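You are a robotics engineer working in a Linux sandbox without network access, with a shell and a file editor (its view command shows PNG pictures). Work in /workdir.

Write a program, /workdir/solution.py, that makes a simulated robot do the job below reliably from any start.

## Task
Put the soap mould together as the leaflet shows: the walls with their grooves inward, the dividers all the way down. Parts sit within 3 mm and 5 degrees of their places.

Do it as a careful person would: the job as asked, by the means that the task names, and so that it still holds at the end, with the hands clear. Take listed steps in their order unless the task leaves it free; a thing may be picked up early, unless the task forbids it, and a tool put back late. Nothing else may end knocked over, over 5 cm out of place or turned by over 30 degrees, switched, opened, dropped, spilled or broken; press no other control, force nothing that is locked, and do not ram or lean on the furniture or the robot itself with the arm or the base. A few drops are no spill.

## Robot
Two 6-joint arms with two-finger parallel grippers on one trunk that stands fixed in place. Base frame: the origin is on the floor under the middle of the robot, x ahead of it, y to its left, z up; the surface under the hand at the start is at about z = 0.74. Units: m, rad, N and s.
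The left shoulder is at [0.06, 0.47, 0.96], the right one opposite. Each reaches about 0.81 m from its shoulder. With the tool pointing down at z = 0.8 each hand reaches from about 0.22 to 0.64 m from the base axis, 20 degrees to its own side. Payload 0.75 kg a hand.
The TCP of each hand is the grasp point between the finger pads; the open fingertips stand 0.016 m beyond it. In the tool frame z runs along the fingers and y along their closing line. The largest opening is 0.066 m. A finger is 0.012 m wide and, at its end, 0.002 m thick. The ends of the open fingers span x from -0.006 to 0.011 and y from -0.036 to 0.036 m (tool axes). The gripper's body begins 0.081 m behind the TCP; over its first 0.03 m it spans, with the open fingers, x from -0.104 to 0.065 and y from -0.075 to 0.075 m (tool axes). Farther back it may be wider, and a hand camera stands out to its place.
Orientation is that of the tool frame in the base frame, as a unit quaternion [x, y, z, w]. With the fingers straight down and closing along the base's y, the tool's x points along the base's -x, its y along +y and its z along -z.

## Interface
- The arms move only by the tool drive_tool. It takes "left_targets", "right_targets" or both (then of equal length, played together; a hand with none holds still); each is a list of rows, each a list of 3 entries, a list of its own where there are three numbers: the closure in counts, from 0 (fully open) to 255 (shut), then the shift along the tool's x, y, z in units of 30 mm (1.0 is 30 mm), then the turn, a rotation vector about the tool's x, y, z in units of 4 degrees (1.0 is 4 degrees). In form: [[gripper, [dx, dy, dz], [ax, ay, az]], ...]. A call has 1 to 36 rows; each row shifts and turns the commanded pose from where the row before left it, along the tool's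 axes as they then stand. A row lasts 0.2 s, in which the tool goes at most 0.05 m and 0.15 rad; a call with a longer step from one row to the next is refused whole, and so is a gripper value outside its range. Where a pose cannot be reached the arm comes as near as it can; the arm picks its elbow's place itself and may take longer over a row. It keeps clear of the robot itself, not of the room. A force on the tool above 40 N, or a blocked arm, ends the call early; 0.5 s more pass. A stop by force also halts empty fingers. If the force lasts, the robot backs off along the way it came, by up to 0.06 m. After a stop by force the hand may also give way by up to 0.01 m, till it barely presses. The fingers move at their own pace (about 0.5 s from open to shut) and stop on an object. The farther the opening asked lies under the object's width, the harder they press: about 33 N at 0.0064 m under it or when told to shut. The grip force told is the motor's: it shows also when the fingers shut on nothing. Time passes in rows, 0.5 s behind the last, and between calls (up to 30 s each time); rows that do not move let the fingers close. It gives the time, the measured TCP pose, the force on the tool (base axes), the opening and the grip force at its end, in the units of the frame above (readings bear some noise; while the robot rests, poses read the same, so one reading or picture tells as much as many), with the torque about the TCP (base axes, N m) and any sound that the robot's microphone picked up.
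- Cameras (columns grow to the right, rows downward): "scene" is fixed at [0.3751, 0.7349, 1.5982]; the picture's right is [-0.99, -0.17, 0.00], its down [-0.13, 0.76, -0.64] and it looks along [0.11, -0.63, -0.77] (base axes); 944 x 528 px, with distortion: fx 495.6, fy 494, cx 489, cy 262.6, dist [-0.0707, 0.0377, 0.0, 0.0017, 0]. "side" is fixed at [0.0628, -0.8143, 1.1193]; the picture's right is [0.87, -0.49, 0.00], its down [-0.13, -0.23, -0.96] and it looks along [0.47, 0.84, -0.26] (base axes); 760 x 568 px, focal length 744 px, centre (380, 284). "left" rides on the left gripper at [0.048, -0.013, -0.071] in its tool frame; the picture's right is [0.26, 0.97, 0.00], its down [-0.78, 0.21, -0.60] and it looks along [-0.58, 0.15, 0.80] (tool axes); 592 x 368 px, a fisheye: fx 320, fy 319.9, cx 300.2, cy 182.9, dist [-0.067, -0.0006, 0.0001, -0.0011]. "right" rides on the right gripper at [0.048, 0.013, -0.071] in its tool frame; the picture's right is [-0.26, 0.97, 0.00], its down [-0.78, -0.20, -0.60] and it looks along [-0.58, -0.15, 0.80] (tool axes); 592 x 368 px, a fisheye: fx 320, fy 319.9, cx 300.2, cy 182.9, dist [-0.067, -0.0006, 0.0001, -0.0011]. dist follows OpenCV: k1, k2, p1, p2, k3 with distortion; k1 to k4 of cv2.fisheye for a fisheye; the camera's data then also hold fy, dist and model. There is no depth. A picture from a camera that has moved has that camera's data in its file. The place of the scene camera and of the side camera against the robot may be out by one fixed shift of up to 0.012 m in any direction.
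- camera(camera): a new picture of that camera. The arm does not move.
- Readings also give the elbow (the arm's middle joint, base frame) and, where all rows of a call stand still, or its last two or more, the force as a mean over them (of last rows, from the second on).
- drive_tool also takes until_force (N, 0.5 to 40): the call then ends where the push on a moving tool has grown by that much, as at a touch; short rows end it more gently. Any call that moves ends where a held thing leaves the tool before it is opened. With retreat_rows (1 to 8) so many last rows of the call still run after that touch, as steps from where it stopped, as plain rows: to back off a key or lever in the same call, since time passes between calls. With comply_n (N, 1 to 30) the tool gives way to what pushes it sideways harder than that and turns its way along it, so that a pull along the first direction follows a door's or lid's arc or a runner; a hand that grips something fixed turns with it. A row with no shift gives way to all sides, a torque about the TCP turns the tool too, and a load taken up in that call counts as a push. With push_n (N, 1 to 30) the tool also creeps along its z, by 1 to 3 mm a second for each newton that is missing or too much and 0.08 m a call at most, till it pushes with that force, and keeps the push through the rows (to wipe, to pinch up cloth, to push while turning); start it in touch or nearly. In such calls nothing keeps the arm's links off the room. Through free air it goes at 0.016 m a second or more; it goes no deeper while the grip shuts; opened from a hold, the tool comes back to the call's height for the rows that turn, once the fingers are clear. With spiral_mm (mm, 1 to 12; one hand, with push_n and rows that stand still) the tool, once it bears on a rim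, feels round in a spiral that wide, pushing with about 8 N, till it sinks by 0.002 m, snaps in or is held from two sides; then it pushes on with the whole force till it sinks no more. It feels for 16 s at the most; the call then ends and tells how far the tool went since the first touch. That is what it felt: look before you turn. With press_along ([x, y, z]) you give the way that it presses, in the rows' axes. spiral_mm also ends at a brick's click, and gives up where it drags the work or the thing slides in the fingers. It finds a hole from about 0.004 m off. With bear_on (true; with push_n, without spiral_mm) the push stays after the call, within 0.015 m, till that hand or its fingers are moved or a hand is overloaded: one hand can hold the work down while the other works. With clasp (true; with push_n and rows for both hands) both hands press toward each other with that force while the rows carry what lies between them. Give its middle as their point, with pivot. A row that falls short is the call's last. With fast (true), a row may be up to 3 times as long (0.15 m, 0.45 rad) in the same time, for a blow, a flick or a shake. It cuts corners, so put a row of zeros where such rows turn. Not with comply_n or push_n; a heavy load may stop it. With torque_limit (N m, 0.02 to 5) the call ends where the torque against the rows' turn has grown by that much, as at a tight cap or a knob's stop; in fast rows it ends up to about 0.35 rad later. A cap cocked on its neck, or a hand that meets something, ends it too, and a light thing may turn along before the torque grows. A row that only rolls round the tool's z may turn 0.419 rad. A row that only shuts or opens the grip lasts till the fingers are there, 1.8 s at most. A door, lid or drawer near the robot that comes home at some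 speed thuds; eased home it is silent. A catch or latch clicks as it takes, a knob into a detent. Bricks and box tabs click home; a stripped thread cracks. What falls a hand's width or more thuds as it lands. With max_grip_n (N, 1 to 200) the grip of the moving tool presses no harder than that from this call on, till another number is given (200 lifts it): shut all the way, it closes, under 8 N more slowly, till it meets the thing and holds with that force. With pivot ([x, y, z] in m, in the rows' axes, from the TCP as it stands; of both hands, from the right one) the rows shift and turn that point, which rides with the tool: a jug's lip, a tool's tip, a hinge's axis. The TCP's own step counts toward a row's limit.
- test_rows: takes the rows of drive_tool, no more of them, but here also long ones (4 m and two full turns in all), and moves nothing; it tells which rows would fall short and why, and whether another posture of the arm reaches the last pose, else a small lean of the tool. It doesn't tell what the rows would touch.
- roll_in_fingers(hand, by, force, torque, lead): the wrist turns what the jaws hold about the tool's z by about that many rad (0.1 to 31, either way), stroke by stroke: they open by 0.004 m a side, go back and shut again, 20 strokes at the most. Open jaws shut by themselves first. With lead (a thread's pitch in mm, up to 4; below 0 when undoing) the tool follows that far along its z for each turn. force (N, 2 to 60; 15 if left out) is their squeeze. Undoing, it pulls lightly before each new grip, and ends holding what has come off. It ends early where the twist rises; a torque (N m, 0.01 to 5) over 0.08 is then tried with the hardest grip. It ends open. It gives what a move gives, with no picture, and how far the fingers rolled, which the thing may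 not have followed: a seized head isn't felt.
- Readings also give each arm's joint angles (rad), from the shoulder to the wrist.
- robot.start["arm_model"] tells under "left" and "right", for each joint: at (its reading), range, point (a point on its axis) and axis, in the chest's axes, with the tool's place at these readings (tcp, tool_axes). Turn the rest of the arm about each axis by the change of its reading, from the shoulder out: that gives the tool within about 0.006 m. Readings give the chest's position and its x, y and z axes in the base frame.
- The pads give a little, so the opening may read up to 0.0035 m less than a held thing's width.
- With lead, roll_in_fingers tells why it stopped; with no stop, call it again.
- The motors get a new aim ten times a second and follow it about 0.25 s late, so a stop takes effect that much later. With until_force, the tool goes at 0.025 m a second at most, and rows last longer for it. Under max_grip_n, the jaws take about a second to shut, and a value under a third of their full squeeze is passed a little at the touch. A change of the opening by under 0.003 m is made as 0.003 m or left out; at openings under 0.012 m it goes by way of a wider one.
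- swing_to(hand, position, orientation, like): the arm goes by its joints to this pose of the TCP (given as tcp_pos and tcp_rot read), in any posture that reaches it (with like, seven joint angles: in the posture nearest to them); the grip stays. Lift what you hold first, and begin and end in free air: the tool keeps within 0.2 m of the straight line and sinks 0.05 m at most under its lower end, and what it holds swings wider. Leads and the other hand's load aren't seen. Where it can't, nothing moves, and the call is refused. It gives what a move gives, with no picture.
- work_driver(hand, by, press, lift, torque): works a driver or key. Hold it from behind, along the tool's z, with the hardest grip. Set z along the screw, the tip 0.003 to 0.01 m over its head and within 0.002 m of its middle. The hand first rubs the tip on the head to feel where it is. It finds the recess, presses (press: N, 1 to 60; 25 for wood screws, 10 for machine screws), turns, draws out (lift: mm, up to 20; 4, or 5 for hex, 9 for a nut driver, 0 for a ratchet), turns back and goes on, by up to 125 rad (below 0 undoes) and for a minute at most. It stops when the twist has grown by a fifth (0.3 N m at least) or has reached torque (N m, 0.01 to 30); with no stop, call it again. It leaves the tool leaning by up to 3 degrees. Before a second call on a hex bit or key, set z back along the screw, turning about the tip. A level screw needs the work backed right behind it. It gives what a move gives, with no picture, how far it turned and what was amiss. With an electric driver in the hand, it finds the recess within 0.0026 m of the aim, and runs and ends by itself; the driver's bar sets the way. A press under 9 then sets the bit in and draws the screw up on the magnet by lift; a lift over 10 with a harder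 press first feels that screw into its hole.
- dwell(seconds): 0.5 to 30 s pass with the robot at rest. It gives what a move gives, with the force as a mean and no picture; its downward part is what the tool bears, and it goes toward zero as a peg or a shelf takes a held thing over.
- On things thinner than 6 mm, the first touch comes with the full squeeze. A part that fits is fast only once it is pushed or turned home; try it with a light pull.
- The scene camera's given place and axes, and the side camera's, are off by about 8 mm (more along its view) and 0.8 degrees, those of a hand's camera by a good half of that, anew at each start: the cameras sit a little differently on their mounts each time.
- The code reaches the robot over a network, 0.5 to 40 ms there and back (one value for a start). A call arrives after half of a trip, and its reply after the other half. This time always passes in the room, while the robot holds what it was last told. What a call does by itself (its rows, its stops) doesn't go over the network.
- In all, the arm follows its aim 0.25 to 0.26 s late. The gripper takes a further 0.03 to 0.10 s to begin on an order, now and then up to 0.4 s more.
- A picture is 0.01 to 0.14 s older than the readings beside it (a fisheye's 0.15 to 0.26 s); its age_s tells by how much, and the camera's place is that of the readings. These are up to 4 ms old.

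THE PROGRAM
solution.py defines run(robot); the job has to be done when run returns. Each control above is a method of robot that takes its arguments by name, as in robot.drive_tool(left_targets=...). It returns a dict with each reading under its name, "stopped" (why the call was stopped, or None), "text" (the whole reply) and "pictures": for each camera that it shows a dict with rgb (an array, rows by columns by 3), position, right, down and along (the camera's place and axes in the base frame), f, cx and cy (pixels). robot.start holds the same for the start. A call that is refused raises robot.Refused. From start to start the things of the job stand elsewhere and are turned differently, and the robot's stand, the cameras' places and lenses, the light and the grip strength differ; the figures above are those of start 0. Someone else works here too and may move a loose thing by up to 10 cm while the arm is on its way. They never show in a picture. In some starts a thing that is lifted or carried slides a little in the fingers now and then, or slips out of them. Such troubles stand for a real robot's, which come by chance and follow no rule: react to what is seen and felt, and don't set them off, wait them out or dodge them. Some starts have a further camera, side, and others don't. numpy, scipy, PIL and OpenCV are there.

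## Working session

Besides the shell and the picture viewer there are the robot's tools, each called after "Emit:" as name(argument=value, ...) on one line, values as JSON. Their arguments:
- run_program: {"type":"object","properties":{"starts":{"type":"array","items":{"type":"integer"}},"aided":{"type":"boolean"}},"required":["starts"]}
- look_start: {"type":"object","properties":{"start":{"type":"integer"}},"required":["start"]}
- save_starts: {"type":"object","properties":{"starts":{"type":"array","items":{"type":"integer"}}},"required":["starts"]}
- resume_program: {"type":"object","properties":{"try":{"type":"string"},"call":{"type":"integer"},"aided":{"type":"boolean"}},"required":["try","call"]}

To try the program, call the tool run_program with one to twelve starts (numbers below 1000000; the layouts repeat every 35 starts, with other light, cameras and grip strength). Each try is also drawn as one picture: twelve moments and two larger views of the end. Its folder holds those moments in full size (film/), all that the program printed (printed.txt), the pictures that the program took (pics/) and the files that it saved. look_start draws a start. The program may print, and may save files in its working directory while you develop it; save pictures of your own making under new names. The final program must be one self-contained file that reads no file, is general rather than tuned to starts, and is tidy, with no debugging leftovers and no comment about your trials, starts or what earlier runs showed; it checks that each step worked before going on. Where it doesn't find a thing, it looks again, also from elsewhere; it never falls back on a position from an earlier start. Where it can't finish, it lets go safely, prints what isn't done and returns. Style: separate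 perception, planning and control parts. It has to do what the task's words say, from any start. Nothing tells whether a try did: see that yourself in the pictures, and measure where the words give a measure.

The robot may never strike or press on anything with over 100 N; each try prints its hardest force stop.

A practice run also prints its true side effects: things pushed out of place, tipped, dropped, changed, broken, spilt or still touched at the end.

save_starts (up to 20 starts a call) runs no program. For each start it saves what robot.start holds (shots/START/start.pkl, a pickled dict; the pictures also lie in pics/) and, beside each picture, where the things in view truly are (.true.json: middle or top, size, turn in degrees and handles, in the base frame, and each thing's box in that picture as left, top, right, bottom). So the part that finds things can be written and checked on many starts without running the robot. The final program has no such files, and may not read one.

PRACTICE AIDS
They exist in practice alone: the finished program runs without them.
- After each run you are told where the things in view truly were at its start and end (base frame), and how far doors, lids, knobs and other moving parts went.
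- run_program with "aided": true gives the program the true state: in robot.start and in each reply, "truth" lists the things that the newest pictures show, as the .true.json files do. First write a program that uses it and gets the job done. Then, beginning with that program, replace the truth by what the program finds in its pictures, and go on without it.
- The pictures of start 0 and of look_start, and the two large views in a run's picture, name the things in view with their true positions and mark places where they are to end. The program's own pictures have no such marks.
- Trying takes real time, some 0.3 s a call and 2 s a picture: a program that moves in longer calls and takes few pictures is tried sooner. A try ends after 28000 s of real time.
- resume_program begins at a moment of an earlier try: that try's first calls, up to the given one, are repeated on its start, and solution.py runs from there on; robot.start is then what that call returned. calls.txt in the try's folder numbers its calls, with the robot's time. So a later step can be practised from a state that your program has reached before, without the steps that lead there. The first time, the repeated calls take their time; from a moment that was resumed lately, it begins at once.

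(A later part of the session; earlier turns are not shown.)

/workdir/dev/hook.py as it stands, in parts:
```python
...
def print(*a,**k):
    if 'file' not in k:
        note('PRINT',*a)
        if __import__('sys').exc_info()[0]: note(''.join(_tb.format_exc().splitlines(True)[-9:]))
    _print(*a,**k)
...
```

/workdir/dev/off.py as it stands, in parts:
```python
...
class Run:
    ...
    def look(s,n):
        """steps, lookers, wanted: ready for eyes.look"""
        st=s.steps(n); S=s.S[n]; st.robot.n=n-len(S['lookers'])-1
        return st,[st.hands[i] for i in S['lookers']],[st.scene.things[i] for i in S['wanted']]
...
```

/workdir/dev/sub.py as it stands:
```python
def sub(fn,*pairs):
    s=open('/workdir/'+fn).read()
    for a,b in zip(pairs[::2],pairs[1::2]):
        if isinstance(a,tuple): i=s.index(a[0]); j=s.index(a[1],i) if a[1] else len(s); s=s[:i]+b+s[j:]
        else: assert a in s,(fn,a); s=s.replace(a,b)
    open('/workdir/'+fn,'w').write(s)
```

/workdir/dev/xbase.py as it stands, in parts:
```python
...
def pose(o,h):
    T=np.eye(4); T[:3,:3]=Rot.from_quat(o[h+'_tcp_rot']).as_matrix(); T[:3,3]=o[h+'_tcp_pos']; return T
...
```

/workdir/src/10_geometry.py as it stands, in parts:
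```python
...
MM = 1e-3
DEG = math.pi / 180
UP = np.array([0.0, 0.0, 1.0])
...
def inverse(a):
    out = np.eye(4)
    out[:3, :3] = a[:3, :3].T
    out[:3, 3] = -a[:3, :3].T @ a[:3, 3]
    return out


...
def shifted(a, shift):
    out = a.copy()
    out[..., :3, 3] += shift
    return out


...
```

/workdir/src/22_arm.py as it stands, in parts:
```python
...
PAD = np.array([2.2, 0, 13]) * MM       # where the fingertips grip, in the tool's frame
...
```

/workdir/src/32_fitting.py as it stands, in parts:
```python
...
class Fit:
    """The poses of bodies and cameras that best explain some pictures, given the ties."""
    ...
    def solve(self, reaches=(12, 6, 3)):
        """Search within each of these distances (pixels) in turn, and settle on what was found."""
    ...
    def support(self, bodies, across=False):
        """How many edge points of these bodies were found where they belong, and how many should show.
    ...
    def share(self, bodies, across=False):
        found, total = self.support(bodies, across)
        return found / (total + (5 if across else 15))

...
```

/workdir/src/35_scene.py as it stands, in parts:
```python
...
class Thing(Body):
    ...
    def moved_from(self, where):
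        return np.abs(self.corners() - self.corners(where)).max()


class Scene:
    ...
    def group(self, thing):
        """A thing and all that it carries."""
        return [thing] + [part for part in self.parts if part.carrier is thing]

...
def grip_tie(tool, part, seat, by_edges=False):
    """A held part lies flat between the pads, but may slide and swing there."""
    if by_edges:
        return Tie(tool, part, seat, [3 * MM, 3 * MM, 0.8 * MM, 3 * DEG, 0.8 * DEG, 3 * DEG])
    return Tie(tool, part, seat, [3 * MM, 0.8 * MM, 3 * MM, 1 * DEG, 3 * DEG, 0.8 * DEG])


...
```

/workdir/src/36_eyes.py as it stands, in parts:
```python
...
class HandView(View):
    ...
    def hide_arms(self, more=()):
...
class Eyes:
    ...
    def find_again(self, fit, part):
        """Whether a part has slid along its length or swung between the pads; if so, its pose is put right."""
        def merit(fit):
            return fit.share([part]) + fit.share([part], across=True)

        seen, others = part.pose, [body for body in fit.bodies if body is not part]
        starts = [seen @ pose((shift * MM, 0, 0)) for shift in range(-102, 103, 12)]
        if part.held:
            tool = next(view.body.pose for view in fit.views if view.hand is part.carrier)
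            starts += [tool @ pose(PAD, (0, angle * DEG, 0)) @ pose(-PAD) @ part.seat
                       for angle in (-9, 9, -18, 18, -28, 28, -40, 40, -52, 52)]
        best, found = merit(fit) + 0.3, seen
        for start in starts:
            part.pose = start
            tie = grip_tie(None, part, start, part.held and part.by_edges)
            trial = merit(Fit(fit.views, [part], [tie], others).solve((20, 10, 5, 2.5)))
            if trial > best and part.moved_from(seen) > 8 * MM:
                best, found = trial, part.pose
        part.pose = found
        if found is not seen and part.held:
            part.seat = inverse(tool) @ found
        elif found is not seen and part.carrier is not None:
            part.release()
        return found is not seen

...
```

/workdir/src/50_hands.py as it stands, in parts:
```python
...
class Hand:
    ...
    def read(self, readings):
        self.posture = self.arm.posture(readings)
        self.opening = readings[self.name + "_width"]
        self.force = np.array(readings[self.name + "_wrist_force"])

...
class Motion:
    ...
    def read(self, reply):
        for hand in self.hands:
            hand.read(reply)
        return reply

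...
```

```bash
cd /workdir && cat src/52_steps.py src/54_insert.py src/60_job.py
```

```text
# ============================================================================
# Control: the single steps
# ============================================================================

class Steps:
    """Looking round, taking, setting down and sliding, each with its checks."""

    # x, y, yaw and tilt of the left hand as it looks round; the right hand mirrors it
    SWEEP = ((0.34, 0.36, 0, -25), (0.42, 0.46, -120, -25), (0.5, 0.44, -90, -25), (0.5, 0.30, -60, -10),
             (0.5, 0.22, -60, 5), (0.42, 0.12, -85, 18), (0.33, 0.13, -60, 22), (0.26, 0.22, -30, -10))
    CLEAR_Z = TABLE_Z + BASE_TOP + SHORT_DIVIDER.height + 15 * MM

    def __init__(self, robot):
        self.motion, self.scene = Motion(robot), Scene()
        self.hands = self.motion.hands
        self.eyes, self.planner = Eyes(robot, self.hands, self.scene), Planner(self.scene, self.hands)

    def try_travel(self, hand, posture):
        path = Router(hand, self.motion.other(hand), self.planner.terrain()).route(posture)
        if path is not None:
            hand.correction = np.zeros(6)
            self.motion.follow({hand: path})
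        return path is not None

    def park(self, hand):
        if np.abs(hand.posture - hand.home).max() > 0.1 and not self.try_travel(hand, hand.home):
            raise Trouble(f"the {hand.name} hand finds no way back")

    def park_both(self):
        """Send both hands home, first the one that has a clear way."""
        for hand in sorted(self.hands, key=lambda hand: hand.load is not None):
            if np.abs(hand.posture - hand.home).max() > 0.1:
                self.try_travel(hand, hand.home)
        for hand in self.hands:
            self.park(hand)

    def travel(self, hand, tool):
        posture = hand.calibration.posture(tool)
        if np.isnan(posture).any() or not self.try_travel(hand, posture):
            raise Trouble(f"the {hand.name} hand finds no clear way")

    def rise(self, hand, height):
        """Draw the hand back, upward, or as far as the arm gets."""
        for share in (1, 0.8, 0.6, 0.4):
            tool = backed(hand.tool, share * height)
            if hand.arm.ease(hand.posture_for(tool)) > -0.1:
                return self.motion.straight({hand: tool})

    def withdraw(self):
        """Whatever the hands were doing: keep what they truly hold, let go of all else and get clear."""
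        self.motion.relax(self.hands)
        for hand in self.hands:
            if hand.load is not None and not self.grips(hand, hand.width):
                hand.load.pose = hand.tool @ hand.load.seat
                hand.load.release()
                hand.load = None
            if hand.load is None and hand.closure == 255:
                self.motion.set_fingers([hand], min(hand.opening + PLAY, FULL_OPENING))
        for hand in sorted(self.hands, key=lambda hand: hand.load is not None):
            if not apart(*(arm_points(one, [one.posture]) for one in self.hands)) and hand.load is None:
                self.rise(hand, HOVER)
            lowest = carry(hand.tool, hand_points(hand))[:, 2].min()
            if lowest < self.CLEAR_Z:
                self.rise(hand, self.CLEAR_Z - lowest)
        self.motion.renew_aims()

    def look_round(self):
        """Take both cameras over the table and find all things anew. Returns those that were not found."""
        self.park_both()
        self.motion.set_fingers([hand for hand in self.hands if hand.load is None], FULL_OPENING)
        views, waver = [], self.planner.random.uniform(-1, 1, 3) * [15 * MM, 15 * MM, 10] * (self.planner.unrest > 0)
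        for x, y, yaw, tilt in np.array(self.SWEEP) + np.r_[waver, 0]:
            self.motion.follow({hand: joint_line(hand.posture, hand.calibration.posture(pointing_down(
                (x, hand.arm.side * y, 1.05), hand.arm.side * yaw * DEG, tilt * DEG)), 0.09) for hand in self.hands})
            views += self.eyes.views(self.hands)
        self.motion.follow({hand: joint_line(hand.posture, hand.home, 0.09) for hand in self.hands})
        return self.eyes.survey(views)

    def close_in(self, targets, thing, lookers, sink=0.0):
        """Bring open hands down onto their targets, which are poses in the thing's frame."""
        def tools(back):
            return {hand: backed(thing.pose @ target, back) for hand, target in targets.items()}

        for _ in range(3):
            self.motion.reach(tools(26 * MM))
            self.eyes.look(lookers, [thing])
            if all(hand.distance_to(tool) < 2.5 * MM for hand, tool in tools(26 * MM).items()):
                break
        self.motion.straight(tools(-sink), 7 * MM)

    @staticmethod
    def grips(hand, thickness):
        return max(thickness - 3.7 * MM, 1.2 * MM) < hand.opening < thickness + 1.5 * MM

    def check_grip(self, hand, thickness):
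        if not self.grips(hand, thickness):
            raise Trouble(f"the {hand.name} hand's fingers are {hand.opening / MM:.1f} mm apart")

    def take(self, transfer):
        """Take a part from where it rests, or from the other hand."""
        hand, part, grasp, other = transfer.hand, transfer.part, transfer.grasp, self.motion.other(transfer.hand)
        giver = other if part.held else None
        lookers = [hand, giver] if giver else [hand]
        if giver:
            self.park(hand)
            self.travel(other, transfer.meeting @ inverse(part.seat))
            part.pose = other.tool @ part.seat
        else:
            self.park(other)
        self.travel(hand, backed(part.pose @ grasp.target, HOVER))
        self.motion.set_fingers([hand], FULL_OPENING)
        self.check_part(part, lookers, grasp)
        self.motion.set_fingers([hand], grasp.opening)
        self.close_in({hand: grasp.target}, part, lookers, grasp.sink)
        off, closing = (inverse(part.pose) @ hand.tool - grasp.target)[:3, 3], grasp.pose[:3, 1]
        self.motion.set_fingers([hand], 0)
        self.check_grip(hand, grasp.width)
        other.load = None
        hand.load, hand.width, part.carrier, part.loose = part, grasp.width, hand, False
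        part.seat = inverse(shifted(grasp.pose, off - closing * (off @ closing)))
        if giver:
            self.open_and_rise(giver)
            self.park(giver)
        else:
            self.rise(hand, HOVER)
        self.check_grip(hand, grasp.width)

    def check_part(self, part, lookers, grasp):
        """Look whether a part is as the plan has it."""
        before = part.pose
        fit = self.eyes.look(lookers, [part])
        if not part.held and part.moved_from(before) > 13 * MM:
            if part.carrier is not None:
                part.release()
            raise Trouble(f"the {part} has been moved")
        if part.shape.colour == WALL and grasp.width < BREADTH and faces_wrong_way(fit.views[:1], part):
            part.pose = turned_round(part.pose)
            part.seat = turned_round(part.seat) if part.held else None
            raise Trouble(f"the {part} faces the other way")

    def open_and_rise(self, hand):
        self.motion.set_fingers([hand], hand.width + PLAY)
        self.rise(hand, 60 * MM)
        self.motion.set_fingers([hand], FULL_OPENING)

    def let_go(self, hand):
        part = hand.load
        part.pose, hand.load = hand.tool @ part.seat, None
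        part.release()
        self.open_and_rise(hand)

    def set_down(self, transfer):
        hand, part = transfer.hand, transfer.part
        self.travel(hand, shifted(transfer.goal, HOVER * UP) @ inverse(part.seat))
        for above, step in ((12 * MM, 10 * MM), (-3 * MM, 3 * MM)):
            self.motion.straight({hand: shifted(transfer.goal, above * UP) @ inverse(part.seat)}, step)
        self.check_grip(hand, hand.width)
        self.let_go(hand)
        part.loose = False
        self.eyes.look([hand], [part])

    def lay_down(self, hand):
        """Lower a part onto a free spot of the table, tilted so that it comes to lie on a face, and let go."""
        part, terrain = hand.load, self.planner.terrain()
        spots = self.planner.spots(part, grown(terrain.narrow, 30 * MM) > TABLE_Z + 1 * MM)
        grips = [pose(turn=(roll, 0, 0)) @ inverse(part.seat) for roll in np.array([-140, -90, -40, 40, 90, 140]) * DEG]
        points = hand_points(hand, hand.width + PLAY)
        tools = np.concatenate([spots @ shifted(grip, (2 * MM - carry(grip, points)[:, 2].min()) * UP)
                                for grip in grips])
        tool = tools[strain(hand, tools, HOVER).argmin()]
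        self.travel(hand, shifted(tool, HOVER * UP))
        self.motion.straight({hand: tool})
        self.let_go(hand)

    def slide_base(self, grasps, widths, way):
        """Pinch two handles of the base, draw it along the way and let go."""
        base = self.scene.base
        self.park_both()
        for hand, grasp in grasps.items():
            self.travel(hand, backed(base.pose @ grasp, HOVER))
        self.motion.set_fingers(self.hands, FULL_OPENING)
        self.eyes.look(self.hands, [base])
        self.motion.set_fingers(self.hands, Handles.OPENING)
        self.close_in(grasps, base, self.hands)
        self.motion.set_fingers(self.hands, 0)
        for hand, width in zip(grasps, widths):
            self.check_grip(hand, width)
        self.draw_base(way)
        self.motion.relax(self.hands)
        self.motion.set_fingers(self.hands, Handles.OPENING)
        self.motion.straight({hand: backed(hand.tool, HOVER / 2) for hand in self.hands})
        self.motion.set_fingers(self.hands, FULL_OPENING)
        self.eyes.look(self.hands, [base])

    def draw_base(self, way):
        """The soft arms trail and sag, so they are sent ahead of the base, and higher if they bear down on it."""
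        base = self.scene.base
        grips = {hand: inverse(base.pose) @ hand.tool for hand in self.hands}
        leads = {hand: np.array([0, 0, 3 * MM]) for hand in self.hands}
        for poses in np.array_split(way[1:], math.ceil(len(way) / 6)):
            paths = {hand: hand.posture_for(shifted(poses @ grips[hand], leads[hand])) for hand in self.hands}
            if any(np.isnan(path).any() for path in paths.values()):
                break
            self.motion.follow(paths)
            self.scene.put(base, self.base_between(grips))
            for hand, lead in leads.items():
                lead += np.r_[0.6 * (poses[-1] - base.pose)[:2, 3], 0.6 * MM * (hand.force[2] + 2)]
                lead[:] = np.clip(lead, np.array([-12, -12, 0]) * MM, 12 * MM)

    @staticmethod
    def base_between(grips):
        """The pose of the base, from the two hands that hold it."""
        on_base = np.array([carry(grip, PAD) for grip in grips.values()])
        in_room = np.array([carry(hand.tool, PAD) for hand in grips])
        yaw = np.subtract(*(math.atan2(*(pair[0] - pair[1])[1::-1]) for pair in (in_room, on_base)))
        x, y, _ = in_room.mean(0) - about_z(yaw) @ on_base.mean(0)
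        return flat_pose(x, y, TABLE_Z, yaw)
# ============================================================================
# Control: putting a part into the mould
# ============================================================================

class Insertion:
    """One hand lowers a part into its place while the other hand's camera watches."""

    PRESS = 4 * MM      # how far below a touch the hand is sent
    SEATED = 3.2 * MM   # a part that seems no higher than this needs no more pushing
    NEARLY = 11 * MM    # from here it may drop home by itself, should the fingers have come to rest on something
    ASTRAY = 3.5 * MM   # a part that has come down this far beside its seat is lifted again

    def __init__(self, steps, transfer):
        self.steps, self.transfer = steps, transfer
        self.motion, self.eyes, self.base = steps.motion, steps.eyes, steps.scene.base
        self.hand, self.part, self.entry = transfer.hand, transfer.part, transfer.place.entry
        self.watcher = steps.motion.other(self.hand)

    @property
    def seat(self):
        return self.base.pose @ self.transfer.goal

    def misses(self):
        """How far the part's two lower ends lie from their seats: along the part, across it and upward."""
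        ends = self.part.shape.bounds * [1, 0, 0]
        return carry(inverse(self.seat) @ self.part.pose, ends) - ends

    def tool_at(self, height):
        return shifted(self.seat, height * UP) @ inverse(self.part.seat)

    def look(self):
        self.steps.check_grip(self.hand, self.hand.width)
        self.eyes.look([self.watcher, self.hand], [self.part, self.base])
        return self.misses()

    def post_watcher(self, sights):
        """Send the watcher to the best of the sights that it has not been to yet, and look."""
        while sights:
            if self.steps.try_travel(self.watcher, sights.pop(0)):
                return self.look()
        raise Trouble(f"the {self.watcher.name} hand finds nowhere to watch from")

    def line_up(self):
        """Bring the part to just above where it engages."""
        for _ in range(4):
            self.motion.reach({self.hand: self.tool_at(self.entry + 5 * MM)}, 1 * MM, tries=2)
            if (np.abs(self.look())[:, :2] < [1.0 * MM, 1.4 * MM]).all():
                break

    def wiggle(self):
        """Press lightly and move to and fro, along the part and then across it, most at an end that is held up."""
        off, heights = inverse(self.seat) @ self.part.pose, self.misses()[:, 2]
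        start = flat_pose(*-off[:2, 3], -self.PRESS, -yaw_of(off)) @ inverse(self.seat) @ self.hand.tool
        uneven = np.clip((heights[1] - heights[0]) / (5 * MM), -1, 1)
        corners = np.array([(0, 0), (0, 0), (2, 0), (-2, 0), (0, 0), (0, 2), (0, -2), (0, 0)]) * MM
        tools = [self.seat @ flat_pose(x, y, 0, uneven * y / (0.35 * self.part.shape.length)) @ start
                 for x, y in np.linspace(corners[:-1], corners[1:], 3, axis=1)[:, 1:].reshape(-1, 2)]
        self.motion.follow({self.hand: self.hand.posture_for(np.array(tools))})

    def sinks_to(self, height):
        """Look, and wiggle for as long as that helps, till the whole part is below this height."""
        highest, in_vain = self.look()[:, 2].max(), 0
        while highest > height and in_vain < 2 and np.abs(self.misses()[:, :2]).max() < self.ASTRAY:
            self.wiggle()
            before, highest = highest, self.look()[:, 2].max()
            in_vain += highest > before - 1.5 * MM
        return highest <= height

    def push_home(self):
        drop = self.misses()[:, 2].mean() - self.entry + 8 * MM
        self.motion.straight({self.hand: shifted(self.hand.tool, -drop * UP)}, 4 * MM)
        if not self.sinks_to(self.entry - 3.5 * MM):
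            return False
        for _ in range(2):
            self.motion.straight({self.hand: self.tool_at(-4 * MM)}, 6 * MM)
            if self.sinks_to(self.SEATED) or self.misses()[:, 2].max() < self.NEARLY:
                return True
        return False

    def draw_out(self):
        """Lift the part clear, and level it on the way so that it does not jam."""
        for _ in range(3):
            self.motion.straight({self.hand: self.tool_at(self.entry + 8 * MM)}, 5 * MM)
            if self.look()[:, 2].min() > self.entry + 1 * MM:
                break

    def run(self):
        self.steps.travel(self.hand, self.tool_at(self.entry + 25 * MM))
        self.motion.set_fingers([self.watcher], FULL_OPENING)
        sights = Sights(self.steps.planner, self.eyes, self.watcher, self.transfer).ranked()
        for attempt in range(6):
            if attempt % 2 == 0:
                self.post_watcher(sights)
            self.line_up()
            if self.push_home():
                break
            self.draw_out()
        else:
            raise Trouble(f"the {self.part} does not go in")
        self.motion.relax([self.hand])
        self.steps.let_go(self.hand)
        self.part.pose = halfway(self.part.pose, self.seat, 0.5)
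        self.eyes.look([self.watcher, self.hand], [self.part, self.base])
        self.steps.scene.settle(self.part)
        if self.part.place is None:
            raise Trouble(f"the {self.part} is not all the way down")
# ============================================================================
# The job
# ============================================================================

class Job:
    """Puts the mould together, looking round anew whenever a step has not turned out as planned."""

    MOST_UNREST = 10        # setbacks with no part going in
    MOST_SETBACKS = 25
    MOST_TRANSFERS = 24     # between two setbacks

    def __init__(self, robot):
        self.steps = Steps(robot)
        self.scene, self.planner, self.hands = self.steps.scene, self.steps.planner, self.steps.hands
        self.shortest_slide = np.inf

    def carry_out(self, transfer):
        if transfer.grasp is not None:
            self.steps.take(transfer)
        if transfer.goal is None:
            self.unload(transfer.hand)
        elif transfer.place is None:
            self.steps.set_down(transfer)
        else:
            Insertion(self.steps, transfer).run()
            self.planner.unrest = 0

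    def unload(self, hand):
        """Bring the part that a hand holds into its place or onto the table."""
        transfer = self.planner.for_load(hand)
        if np.isinf(transfer.cost):
            self.steps.lay_down(hand)
            raise Trouble(f"the {transfer.part} has to be taken in another way")
        self.carry_out(transfer)

    def empty_hands(self):
        for hand in self.hands:
            if hand.load is not None:
                self.unload(hand)

    def pick_up_fallen(self):
        for _ in range(self.MOST_TRANSFERS):
            transfer = self.planner.for_trouble()
            if transfer is None:
                break
            self.carry_out(transfer)

    def bring_base_near(self):
        for _ in range(self.MOST_TRANSFERS):
            stations = Stations(self.planner)
            if stations.well_placed():
                return
            slide = stations.best_slide()
            if len(slide.poses) < self.shortest_slide:      # the base is getting nearer, so it is worth going on
                self.shortest_slide, self.planner.unrest = len(slide.poses), min(self.planner.unrest, 3)
            if slide.obstacles:
                self.carry_out(self.planner.for_slide(slide))
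            else:
                self.steps.slide_base(*Handles(self.planner).best(slide.poses))
        raise Trouble("the base does not come within reach")

    def do_without(self, lost):
        """A lost part may show to empty hands or in a further look; failing that, once its neighbours are gone."""
        able = self.steps.eyes.calibrated and self.scene.base not in lost and self.planner.open_places()
        if able:
            self.empty_hands()
        if not able or self.planner.unrest <= 2:
            raise Trouble("not found: " + ", ".join(map(str, lost)))

    def parts_left(self):
        return [part for part in self.scene.parts if part.place is None or part.lost]

    def work(self):
        """One pass, from a look round to the end of the job. True if the look round showed nothing left to do."""
        lost = self.steps.look_round()
        if not self.parts_left():
            return True
        if lost:
            self.do_without(lost)
        self.empty_hands()
        self.pick_up_fallen()
        if self.planner.open_places():
            self.bring_base_near()
        for _ in range(self.MOST_TRANSFERS):
            if not self.planner.open_places():
                break
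            self.carry_out(self.planner.for_step())
            self.pick_up_fallen()
        return False

    def give_up(self):
        """Set down what is held, get clear and tell what is left to do."""
        try:
            self.steps.withdraw()
            for hand in self.hands:
                if hand.load is not None:
                    self.steps.lay_down(hand)
            self.steps.park_both()
        except Exception as trouble:
            print(f"Could not get clear: {trouble}")
        print("Not seen in place: " + (", ".join(map(str, self.parts_left())) or "nothing, but the last check failed"))

    def run(self):
        troubled = False
        for _ in range(self.MOST_SETBACKS):
            try:
                if troubled:
                    self.steps.withdraw()
                troubled = False
                if self.work():
                    return print("The mould is complete.")
            except Exception as trouble:
                print(f"Setback: {trouble}")
                troubled, self.planner.unrest = True, self.planner.unrest + 1
                if self.planner.unrest >= self.MOST_UNREST:
                    break
        self.give_up()


def run(robot):
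    Job(robot).run()
```

```bash
cd /workdir && cat dev/off.py dev/q9.py dev/q7.py | head -150; cat src/20_parts.py
```

```text
# offline access to logged tries, with the present sources
import glob,pickle,sys,os
for _f in sorted(glob.glob('/workdir/src/*.py')): exec(compile(open(_f).read(),_f,'exec'))
np.set_printoptions(precision=2,suppress=True,linewidth=200)
_h=open('/workdir/dev/hook.py').read(); exec(_h[_h.index('def _draw'):_h.index('def _wrap')])
class Fake:
    class Refused(Exception): pass
    def __init__(s,L,n): s.L=L; s.n=n; s.start=L[0][2]
    def __getattr__(s,name):
        def f(**k):
            s.n+=1; assert s.L[s.n][0]==name,(s.n,name,s.L[s.n][0]); return s.L[s.n][2]
        return f
class Run:
    def __init__(s,name):
        if name.isdigit(): name=os.path.basename(sorted(glob.glob('/workdir/runs/*_start'+name))[-1])
        s.name=name; s.dir='/workdir/runs/'+name; s.L=pickle.load(open(s.dir+'/log.pkl','rb')); s.S=pickle.load(open(s.dir+'/states.pkl','rb'))
        for _,_,o in s.L:
            for d in (o.get('pictures') or {}).values():
                if isinstance(d['rgb'],bytes): d['rgb']=cv2.imdecode(np.frombuffer(d['rgb'],np.uint8),1)
    def steps(s,n):
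        S=s.S[n]; r=Fake(s.L,n); st=Steps(r); sc=st.scene
        for t,d in zip(sc.things,S['things']):
            vars(t).update({k:copy.copy(v) for k,v in d.items()}); c=d['carrier']
            t.carrier=None if c is None else st.hands[c[1]] if c[0]=='h' else sc.things[c[1]]
            if c and c[0]=='h': t.carrier.load=t
            t.place=None if d['place'] is None else PLACES[d['place']]
            if t.place: t.seat=min(t.place.seats,key=lambda q:np.abs(q-t.seat).sum())
        m=max(i for i in range(n+1) if 'left_tcp_pos' in s.L[i][2])
        for h,d in zip(st.hands,S['hands']):
            h.calibration.offsets,h.calibration.mount=d['offsets'].copy(),d['mount'].copy()
            for k in('correction','aim','lags','ways','closure','width'): setattr(h,k,copy.copy(d.get(k,0)))
            h.read(s.L[m][2])
            if d['cast'] is not None: st.eyes.latest[h]=Picture(s.L[0][2]['pictures'][h.name],d['cast'])
        st.eyes.calibrated=S['calibrated']; sc.floor=np.unpackbits(S['floor']).reshape(-1)[:sc.floor.size].reshape(sc.floor.shape)>0; sc.tall=np.float32(S['tall'])/800
        st.robot=r; return st
    def look(s,n):
        """steps, lookers, wanted: ready for eyes.look"""
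        st=s.steps(n); S=s.S[n]; st.robot.n=n-len(S['lookers'])-1
        return st,[st.hands[i] for i in S['lookers']],[st.scene.things[i] for i in S['wanted']]
    def survey(s,n):
        """steps, views"""
        st=s.steps(n); views=[]; k=n
        while len(views)<s.S[n]['count']:
            if s.L[k][0]=='dwell':
                c=[]
                while s.L[k+1+len(c)][0]=='camera': c.append(st.hands[s.L[k+1+len(c)][1]['camera']=='right'])
                views=[(k,c)]*len(c)+views
            k-=1
        out=[]
        for k in sorted({k for k,_ in views}):
            st.robot.n=k-1; out+=st.eyes.views(dict(views)[k])
        m=max(i for i in range(n+1) if 'left_tcp_pos' in s.L[i][2]); st.motion.read(s.L[m][2])
        return st,out
    def truth(s,n):
        while 'truth' not in s.L[n][2]: n-=1
        return s.L[n][2]['truth']
def show(fit,name='m',scale=1.2,cols=2,views=None):
    T=[_draw(v,e,scale) for v,e in zip(fit.views,fit.edges) if views is None or v in views]
    while len(T)%cols: T.append(T[0]*0)
    cv2.imwrite('/workdir/v/%s.png'%name,np.vstack([np.hstack(T[i:i+cols]) for i in range(0,len(T),cols)])[:,:,::-1])
# replays all looks: how often is the wider search begun, and how often does it change something?
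exec(open('/workdir/dev/off.py').read())
import time
f0=Eyes.find_again; cur=[None]; cnt={'looks':0,'begun':0,'held':0,'time':0}
def fa(s,fit,part):
    b=part.pose.copy(); a=(fit.support([part]),fit.support([part],True)); t=time.process_time(); h=part.held; r=f0(s,fit,part); cnt['begun']+=1; cnt['held']+=h; cnt['time']+=time.process_time()-t
    if r: print(cur[0],part,'held' if h else '',a,difference(part.pose,b)[:3]@b[:3,:3]*1000,np.linalg.norm(difference(part.pose,b)[3:])/DEG,flush=True)
    return r
Eyes.find_again=fa
for name in sys.argv[1].split(','):
    r=Run(name)
    for n,S in r.S.items():
        if S['kind']=='look':
            st,hands,wanted=r.look(n); cur[0]=(name,n); cnt['looks']+=1
            try: st.eyes.look(hands,wanted)
            except Trouble as t: print(name,n,t)
print(cnt)
# a part is not where the program believes: does the first look notice?
exec(open('/workdir/dev/off.py').read())
import re
rng=np.random.default_rng(1); tally={}
for name in sys.argv[1].split(','):
    r=Run(name); lines=open(r.dir+'/notes.txt').read().split('\n')
    looks=[int(re.match(r'\[(\d+)\]',lines[i+1]).group(1)) for i,l in enumerate(lines) if ' TAKE ' in l and 'look' in lines[i+1]]
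    for n in looks[:6]:
        st,hands,wanted=r.look(n); st.eyes.look(hands,wanted); true=wanted[0].corners()
        for k in range(8):
            st,hands,wanted=r.look(n); p=wanted[0]; mover=p.carrier or p
            d=rng.uniform(10,100)*MM; a=yaw_of(p.pose)+(rng.normal()*0.12+math.pi*(k%2) if k<5 else rng.uniform(0,7))
            st.scene.put(mover,nudged(mover.pose,np.r_[d*math.cos(a),d*math.sin(a),0,0,0,rng.normal()*1.5*DEG]))
            try:
                st.check_part(p,hands,GRASPS[p.shape].grasp(0)); e=np.abs(p.corners()-true).max()/MM; res='ok' if e<3 else 'MISSED'
                if e>=3: print(name,n,p,'moved %.0f'%(d/MM),'dir %.0f'%(wrap(a-yaw_of(p.pose))/DEG),'err %.0f'%e,flush=True)
            except Trouble as t: res='raised'
            tally[res]=tally.get(res,0)+1
print(tally)
# ============================================================================
# Models: the parts. A part's frame has its origin in the middle of its foot,
# x along its length and z up; a wall's grooves open toward its -y.
# ============================================================================

TABLE, WALL, BOARD, PLASTIC, DARK = range(5)        # classes of colour
TABLE_Z = 0.74
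PLATFORM_X, PLATFORM_Z = 0.178, 0.82    # front and top of the plate that carries the arms
BASE_TOP = 28 * MM
PIN_X, PIN_Y, PIN_TOP, PIN_WIDTH = 92 * MM, 92 * MM, 50 * MM, 8 * MM
SIDE_Y, END_X, CELL = 89 * MM, 125.5 * MM, 60 * MM     # where walls and dividers stand on the base
BREADTH = 44.5 * MM     # of all parts, from foot to top, tabs aside
RACK_X, RACK_FLOOR = np.array([-69, -23, 23, 69]) * MM, 6 * MM


class Shape:
    """A solid, given in millimetres: boxes that block the view, and points along its edges."""

    SPACING = 2.0

    def __init__(self, name, colour, rounding=0.0):
        self.name, self.colour, self.rounding = name, colour, rounding * MM
        self.boxes, self.samples, self.labels = [], [], []

    def box(self, low, high):
        self.boxes.append((low, high))

    def line(self, a, b, face_a, face_b):
        """An edge between two faces, which are given by their normals."""
        a, b = np.array(a, float), np.array(b, float)
        length = np.linalg.norm(b - a)
        count, number = max(1, round(length / self.SPACING)), len(self.labels)
        for share in (np.arange(count) + 0.5) / count:
            self.samples.append((a + share * (b - a), (b - a) / length, face_a, face_b))
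            self.labels.append((number, count, length / count, 0))

    def hole(self, centre, radius, count=12):
        """The rim of a hole in a top face."""
        for angle in np.arange(count) * 2 * math.pi / count:
            out = np.array([math.cos(angle), math.sin(angle), 0])
            self.samples.append((centre + radius * out, np.cross(UP, out), UP, -out))
            self.labels.append((len(self.labels), count, 2 * math.pi * radius / count, 1))

    def prism(self, outline, low, high, axes=(0, 1, 2)):
        """The edges of an anticlockwise outline that is drawn out along the last of the axes."""
        def point(u, v, w):
            out = np.zeros(3)
            out[list(axes)] = u, v, w
            return out

        outline = np.array(outline, float)
        outward = [point(v, -u, 0) for u, v in unit(np.roll(outline, -1, 0) - outline)]
        for i in range(len(outline)):
            a, b = outline[i - 1], outline[i]
            self.line(point(*a, low), point(*b, low), point(0, 0, -1), outward[i - 1])
            self.line(point(*a, high), point(*b, high), point(0, 0, 1), outward[i - 1])
            self.line(point(*b, low), point(*b, high), outward[i - 1], outward[i])

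    def insets(self, sight):
        """From each point of the sharp edges to where the rounded ones show, as seen from these directions."""
        corner = self.normal_a + self.normal_b
        grazed = unit(np.cross(self.tangents, sight))
        grazed *= np.sign((grazed * corner).sum(1, keepdims=True))
        crease = np.minimum((sight * self.normal_a).sum(1), (sight * self.normal_b).sum(1)) > 0.1
        return self.rounding * (np.where(crease[:, None], unit(corner * [1, 1, 0.45]), grazed) - corner)

    def finished(self):
        self.boxes = np.array(self.boxes, float) * MM
        self.bounds = np.array([self.boxes[:, 0].min(0), self.boxes[:, 1].max(0)])
        self.length, self.thickness, self.height = self.bounds[1] - self.bounds[0]
        samples = np.array(self.samples, float).reshape(-1, 4, 3)
        points, self.tangents, self.normal_a, self.normal_b = samples.swapaxes(0, 1)
        edge, self.edge_size, lengths, self.rim = np.array(self.labels).reshape(-1, 4).T
        self.points, self.lengths, self.edge = points * MM, lengths * MM, edge.astype(int)
        return self


def wall_shape(name, length, thickness, grooves, holes=()):
    shape, a, b, height = Shape(name, WALL), length / 2, thickness / 2, 45
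    outline, start = [(-a, -b)], -a
    for x, width, depth in grooves:
        left, right = x - width / 2, x + width / 2
        outline += [(left, -b), (left, depth - b), (right, depth - b), (right, -b)]
        shape.box((start, -b, 0), (left, b, height))
        start = right
    shape.box((start, -b, 0), (a, b, height))
    shape.box((-a, depth - b, 0), (a, b, height))
    shape.notches = np.array([(x, depth / 2 - b, height) for x, width, _ in grooves if width < 10]) * MM
    shape.prism(outline + [(a, -b), (a, b), (-a, b)], 0, height)
    for x in holes:
        shape.hole(np.array([x, (PIN_Y - SIDE_Y) / MM, height]), 4.45)
    return shape.finished()


def base_shape():
    shape, a, b, feet, top = Shape("base", BOARD, rounding=1.5), 155, 108, 4, BASE_TOP / MM
    shape.prism([(-a, -b), (a, -b), (a, b), (-a, b)], feet, top)
    shape.box((-a, -b, feet), (a, b, top))
    for x, y in itertools.product((-PIN_X / MM, PIN_X / MM), (-PIN_Y / MM, PIN_Y / MM)):
        shape.box((x - 4, y - 4, top), (x + 4, y + 4, PIN_TOP / MM))
    return shape.finished()


def long_divider_shape():
    shape, a, height, slot, depth = Shape("long divider", PLASTIC), 122.1, 44.2, 2.9, 23.2
    outline, start = [(-a, 0), (a, 0), (a, height)], a
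    for x in (CELL / MM, 0, -CELL / MM):
        outline += [(x + slot, height), (x + slot, height - depth), (x - slot, height - depth), (x - slot, height)]
        shape.box((x + slot, -2, 0), (start, 2, height))
        start = x - slot
    shape.box((-a, -2, 0), (start, 2, height))
    shape.box((-a, -2, 0), (a, 2, height - depth))
    shape.prism(outline + [(-a, height)], -2, 2, (0, 2, 1))
    return shape.finished()


def short_divider_shape():
    shape, a, height, slot, depth = Shape("short divider", PLASTIC), 82.5, 44.5, 2.95, 23.3
    tab_foot, tab_top, top = 38.4, 28.5, 61.5
    half = [(slot, depth), (slot, 0), (a, 0), (a, height), (tab_foot, height), (tab_top, top)]
    shape.prism(half + [(-x, z) for x, z in half[::-1]], -2, 2, (0, 2, 1))
    shape.box((-a, -2, 0), (-slot, 2, height))
    shape.box((slot, -2, 0), (a, 2, height))
    for x, z in ((tab_top, top), ((tab_top + tab_foot) / 2, (top + height) / 2)):
        shape.box((-x, -2, depth), (x, 2, z))
    return shape.finished()


def rack_shape():
    shape, a, b, rail, floor, top = Shape("rack", BOARD), 87, 52, 13.6, RACK_FLOOR / MM, 28
    shape.box((-a, -b, 0), (a, b, floor))
    cuts = [-a] + [x / MM + k * 2.8 for x in RACK_X for k in (-1, 1)] + [a]
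    for k in (-1, 1):
        near, far = sorted((k * b, k * (b - rail)))
        for start, end in zip(cuts[::2], cuts[1::2]):
            shape.box((start, near, 0), (end, far, top))
            shape.line((start, near, top), (end, near, top), UP, (0, -1, 0))
            shape.line((start, far, top), (end, far, top), UP, (0, 1, 0))
        shape.line((-a, k * b, 0), (a, k * b, 0), -UP, (0, k, 0))
        shape.line((k * a, -b, 0), (k * a, b, 0), -UP, (k, 0, 0))
        shape.line((k * a, rail - b, floor), (k * a, b - rail, floor), UP, (k, 0, 0))
        for j in (-1, 1):
            shape.line((j * a, near, top), (j * a, far, top), UP, (j, 0, 0))
            shape.line((j * a, k * b, 0), (j * a, k * b, top), (j, 0, 0), (0, k, 0))
    return shape.finished()


def platform_shape():
    """The plate that carries the arms, a little enlarged."""
    shape = Shape("platform", DARK)
    shape.box((-600, -900, TABLE_Z / MM), (PLATFORM_X / MM + 10, 900, PLATFORM_Z / MM + 4))
    return shape.finished()


BASE, RACK, PLATFORM = base_shape(), rack_shape(), platform_shape()
LONG_DIVIDER, SHORT_DIVIDER = long_divider_shape(), short_divider_shape()
END_WALL = wall_shape("end wall", 165, 15, [(0, 5.8, 5)])
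SIDE_WALL = wall_shape("side wall", 292, 22, holes=(-PIN_X / MM, PIN_X / MM), grooves=[
    (x / MM, 16.8 if abs(x) == END_X else 5.8, 6) for x in (-END_X, -CELL, 0, CELL, END_X)])
```

```bash
cd /workdir && cat > /tmp/t1.py <<'EOF'
exec(open('/workdir/dev/off.py').read())
r=Run('024_start234')
st,hands,wanted=r.look(233)
eyes=st.eyes
views=eyes.views(hands); groups=[st.scene.group(t) for t in wanted]
for v in views: v.hide_arms()
fit=eyes.fit(views,groups)
part=[t for t in wanted if t in st.scene.parts][0]
def merit(fit): return fit.share([part]) + fit.share([part], across=True)
print(part,part.held,merit(fit))
seen, others = part.pose, [b for b in fit.bodies if b is not part]
tool = next(view.body.pose for view in fit.views if view.hand is part.carrier)
S={('x',s):seen @ pose((s * MM, 0, 0)) for s in range(-102, 103, 12)}
S.update({('z',s):shifted(tool@part.seat,-s*MM*UP) for s in (6,12,18,24)})
S.update({('r',a):tool @ pose(PAD, (0, a * DEG, 0)) @ pose(-PAD) @ part.seat for a in (-9, 9, -18, 18)})
for k,start in S.items():
    part.pose=start
    tie = grip_tie(None, part, start, part.held and part.by_edges)
    f=Fit(fit.views, [part], [tie], others).solve((20, 10, 5, 2.5))
    print(k,'%.2f'%merit(f),f.support([part]),f.support([part],True),(inverse(tool@part.seat)@part.pose)[:3,3]*1000, '%.0f'%(part.moved_from(seen)/MM))
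EOF
python3 /tmp/t1.py | head -50; grep -n "def grip_tie" -A14 src/3*.py | head -40; grep -n "def share" -B12 -A12 src/32_fitting.py | head -60
```

```text
long divider True 0.5201015342118034
('x', -102) 0.48 (112, 254) (6, 93) [-99.35   2.24 -21.35] 98
('x', -90) 0.52 (128, 262) (5, 89) [-85.75   1.92 -21.35] 84
('x', -78) 0.95 (191, 304) (41, 113) [-62.11   1.48 -21.49] 61
('x', -66) 0.50 (71, 277) (26, 98) [-60.     1.67 -18.  ] 63
('x', -54) 0.98 (193, 303) (44, 113) [-61.96   1.44 -21.53] 61
('x', -42) 0.35 (64, 307) (18, 116) [-36.93   0.3  -13.25] 41
('x', -30) 0.32 (70, 290) (9, 94) [-25.1   -0.03 -11.57] 30
('x', -18) 0.59 (104, 303) (27, 99) [-1.54 -0.09 -8.5 ] 20
('x', -6) 0.79 (108, 297) (41, 88) [ 0.52  0.12 -9.73] 22
('x', 6) 0.78 (106, 298) (42, 91) [ 0.59  0.15 -9.78] 22
('x', 18) 0.45 (87, 322) (21, 102) [15.87  0.01 -9.37] 19
('x', 30) 0.43 (87, 298) (14, 85) [29.04  0.4  -9.33] 32
('x', 42) 0.42 (85, 299) (14, 87) [30.43 -0.07 -9.24] 33
('x', 54) 0.51 (80, 304) (22, 81) [60.7  -0.95 -6.17] 63
('x', 66) 0.55 (83, 295) (26, 88) [63.53 -1.1  -1.13] 65
('x', 78) 0.38 (70, 300) (14, 85) [79.18 -1.95  1.16] 80
('x', 90) 0.45 (83, 305) (17, 86) [83.76 -2.03  0.89] 85
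('x', 102) 0.38 (76, 302) (12, 83) [91.8  -0.82  2.1 ] 93
('z', 6) 1.40 (255, 322) (68, 100) [ -1.92   1.02 -21.45] 22
('z', 12) 1.51 (277, 322) (72, 100) [ -2.08   1.03 -21.48] 22
('z', 18) 1.51 (277, 322) (72, 100) [ -2.08   1.04 -21.49] 22
('z', 24) 1.51 (277, 322) (72, 100) [ -2.08   1.04 -21.5 ] 22
('r', -9) 0.50 (61, 257) (19, 65) [-7.53 -0.52 -1.21] 34
('r', 9) 0.46 (67, 294) (21, 83) [ 3.29 -0.69  0.43] 26
('r', -18) 0.50 (73, 290) (21, 77) [-6.91  0.12 -9.57] 30
('r', 18) 0.39 (59, 301) (20, 93) [ 4.86 -0.65 -0.09] 31
src/35_scene.py:107:def grip_tie(tool, part, seat, by_edges=False):
src/35_scene.py-108-    """A held part lies flat between the pads, but may slide and swing there."""
src/35_scene.py-109-    if by_edges:
src/35_scene.py-110-        return Tie(tool, part, seat, [3 * MM, 3 * MM, 0.8 * MM, 3 * DEG, 0.8 * DEG, 3 * DEG])
src/35_scene.py-111-    return Tie(tool, part, seat, [3 * MM, 0.8 * MM, 3 * MM, 1 * DEG, 3 * DEG, 0.8 * DEG])
src/35_scene.py-112-
src/35_scene.py-113-
src/35_scene.py-114-def resting_tie(thing, sideways, turn):
src/35_scene.py-115-    if thing.loose:
src/35_scene.py-116-        return Tie(None, thing, thing.pose, [sideways] * 3 + [2 * turn, turn, turn])
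src/35_scene.py-117-    return table_tie(thing, sideways, turn) if thing.carrier is None else seat_tie(thing)
src/35_scene.py-118-
src/35_scene.py-119-
src/35_scene.py-120-def resting_ties(things, sideways=3 * MM, turn=1.5 * DEG):
src/35_scene.py-121-    return [resting_tie(thing, sideways, turn) for thing in things]
283-    def support(self, bodies, across=False):
284-        """How many edge points of these bodies were found where they belong, and how many should show.
285-
286-        With 'across' only those edges count that run across a body's length."""
287-        found = total = 0
288-        for edges in filter(len, self.edges):
289-            mine = edges.of(bodies) & (edges.across | (not across))
290-            miss, sure = edges.misses(1.0)
291-            found += int(((sure > 0.4) & (np.abs(miss) < 1.2) & mine).sum())
292-            total += int(mine.sum())
293-        return found, total
294-
295:    def share(self, bodies, across=False):
296-        found, total = self.support(bodies, across)
297-        return found / (total + (5 if across else 15))
298-
299-    def solve_warily(self, wanted):
300-        """Search nearby. A wider search may go astray, so it counts only if it fits the wanted groups much better."""
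301-        start = [body.pose for body in self.free]
302-        near = min(map(self.solve((8, 4, 2.5)).share, wanted))
303-        if near < 0.7:
304-            kept, edges, information = [body.pose for body in self.free], self.edges, self.information
305-            self.move_to(start)
306-            if min(map(self.solve((22, 11, 5, 2.5)).share, wanted)) < near + 0.12:
307-                self.move_to(kept)
```

```bash
cd /workdir && cp -r src bak/src_e && python3 - <<'EOF'
exec(open('/workdir/dev/sub.py').read())
sub('src/36_eyes.py',
'''        """Whether a part has slid along its length or swung between the pads; if so, its pose is put right."""''',
'''        """Whether a part has slid along its length, or sunk or swung between the pads. Its pose is then put right."""''',
'''            starts += [tool @ pose(PAD, (0, angle * DEG, 0))''',
'''            starts += [shifted(tool @ part.seat, -drop * MM * UP) for drop in (10, 20)]
            starts += [tool @ pose(PAD, (0, angle * DEG, 0))''')
EOF
sed -n 138,162p src/36_eyes.py; awk 'length>120' src/*.py | head; time python3 dev/q9.py 024_start234,024_start235,024_start232,023_start7 2>&1 | head -30
```

```text
        seen, others = part.pose, [body for body in fit.bodies if body is not part]
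        starts = [seen @ pose((shift * MM, 0, 0)) for shift in range(-102, 103, 12)]
        if part.held:
            tool = next(view.body.pose for view in fit.views if view.hand is part.carrier)
            starts += [shifted(tool @ part.seat, -drop * MM * UP) for drop in (10, 20)]
            starts += [tool @ pose(PAD, (0, angle * DEG, 0)) @ pose(-PAD) @ part.seat
                       for angle in (-9, 9, -18, 18, -28, 28, -40, 40, -52, 52)]
        best, found = merit(fit) + 0.3, seen
        for start in starts:
            part.pose = start
            tie = grip_tie(None, part, start, part.held and part.by_edges)
            trial = merit(Fit(fit.views, [part], [tie], others).solve((20, 10, 5, 2.5)))
            if trial > best and part.moved_from(seen) > 8 * MM:
                best, found = trial, part.pose
        part.pose = found
        if found is not seen and part.held:
            part.seat = inverse(tool) @ found
        elif found is not seen and part.carrier is not None:
            part.release()
        return found is not seen

    def look(self, hands, wanted):
        """Refine the poses of these hands and of all that they see. The wanted things have to be among that."""
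        views, groups = self.views(hands), [self.scene.group(thing) for thing in wanted]
        for view in views:
('024_start234', 233) long divider held ((72, 286), (25, 84)) [ -1.44   0.7  -18.42] 2.448586762887958
{'looks': 276, 'begun': 16, 'held': 6, 'time': 25.114259560999947}
real	2m10.454s
user	2m53.687s
sys	0m0.769s
```

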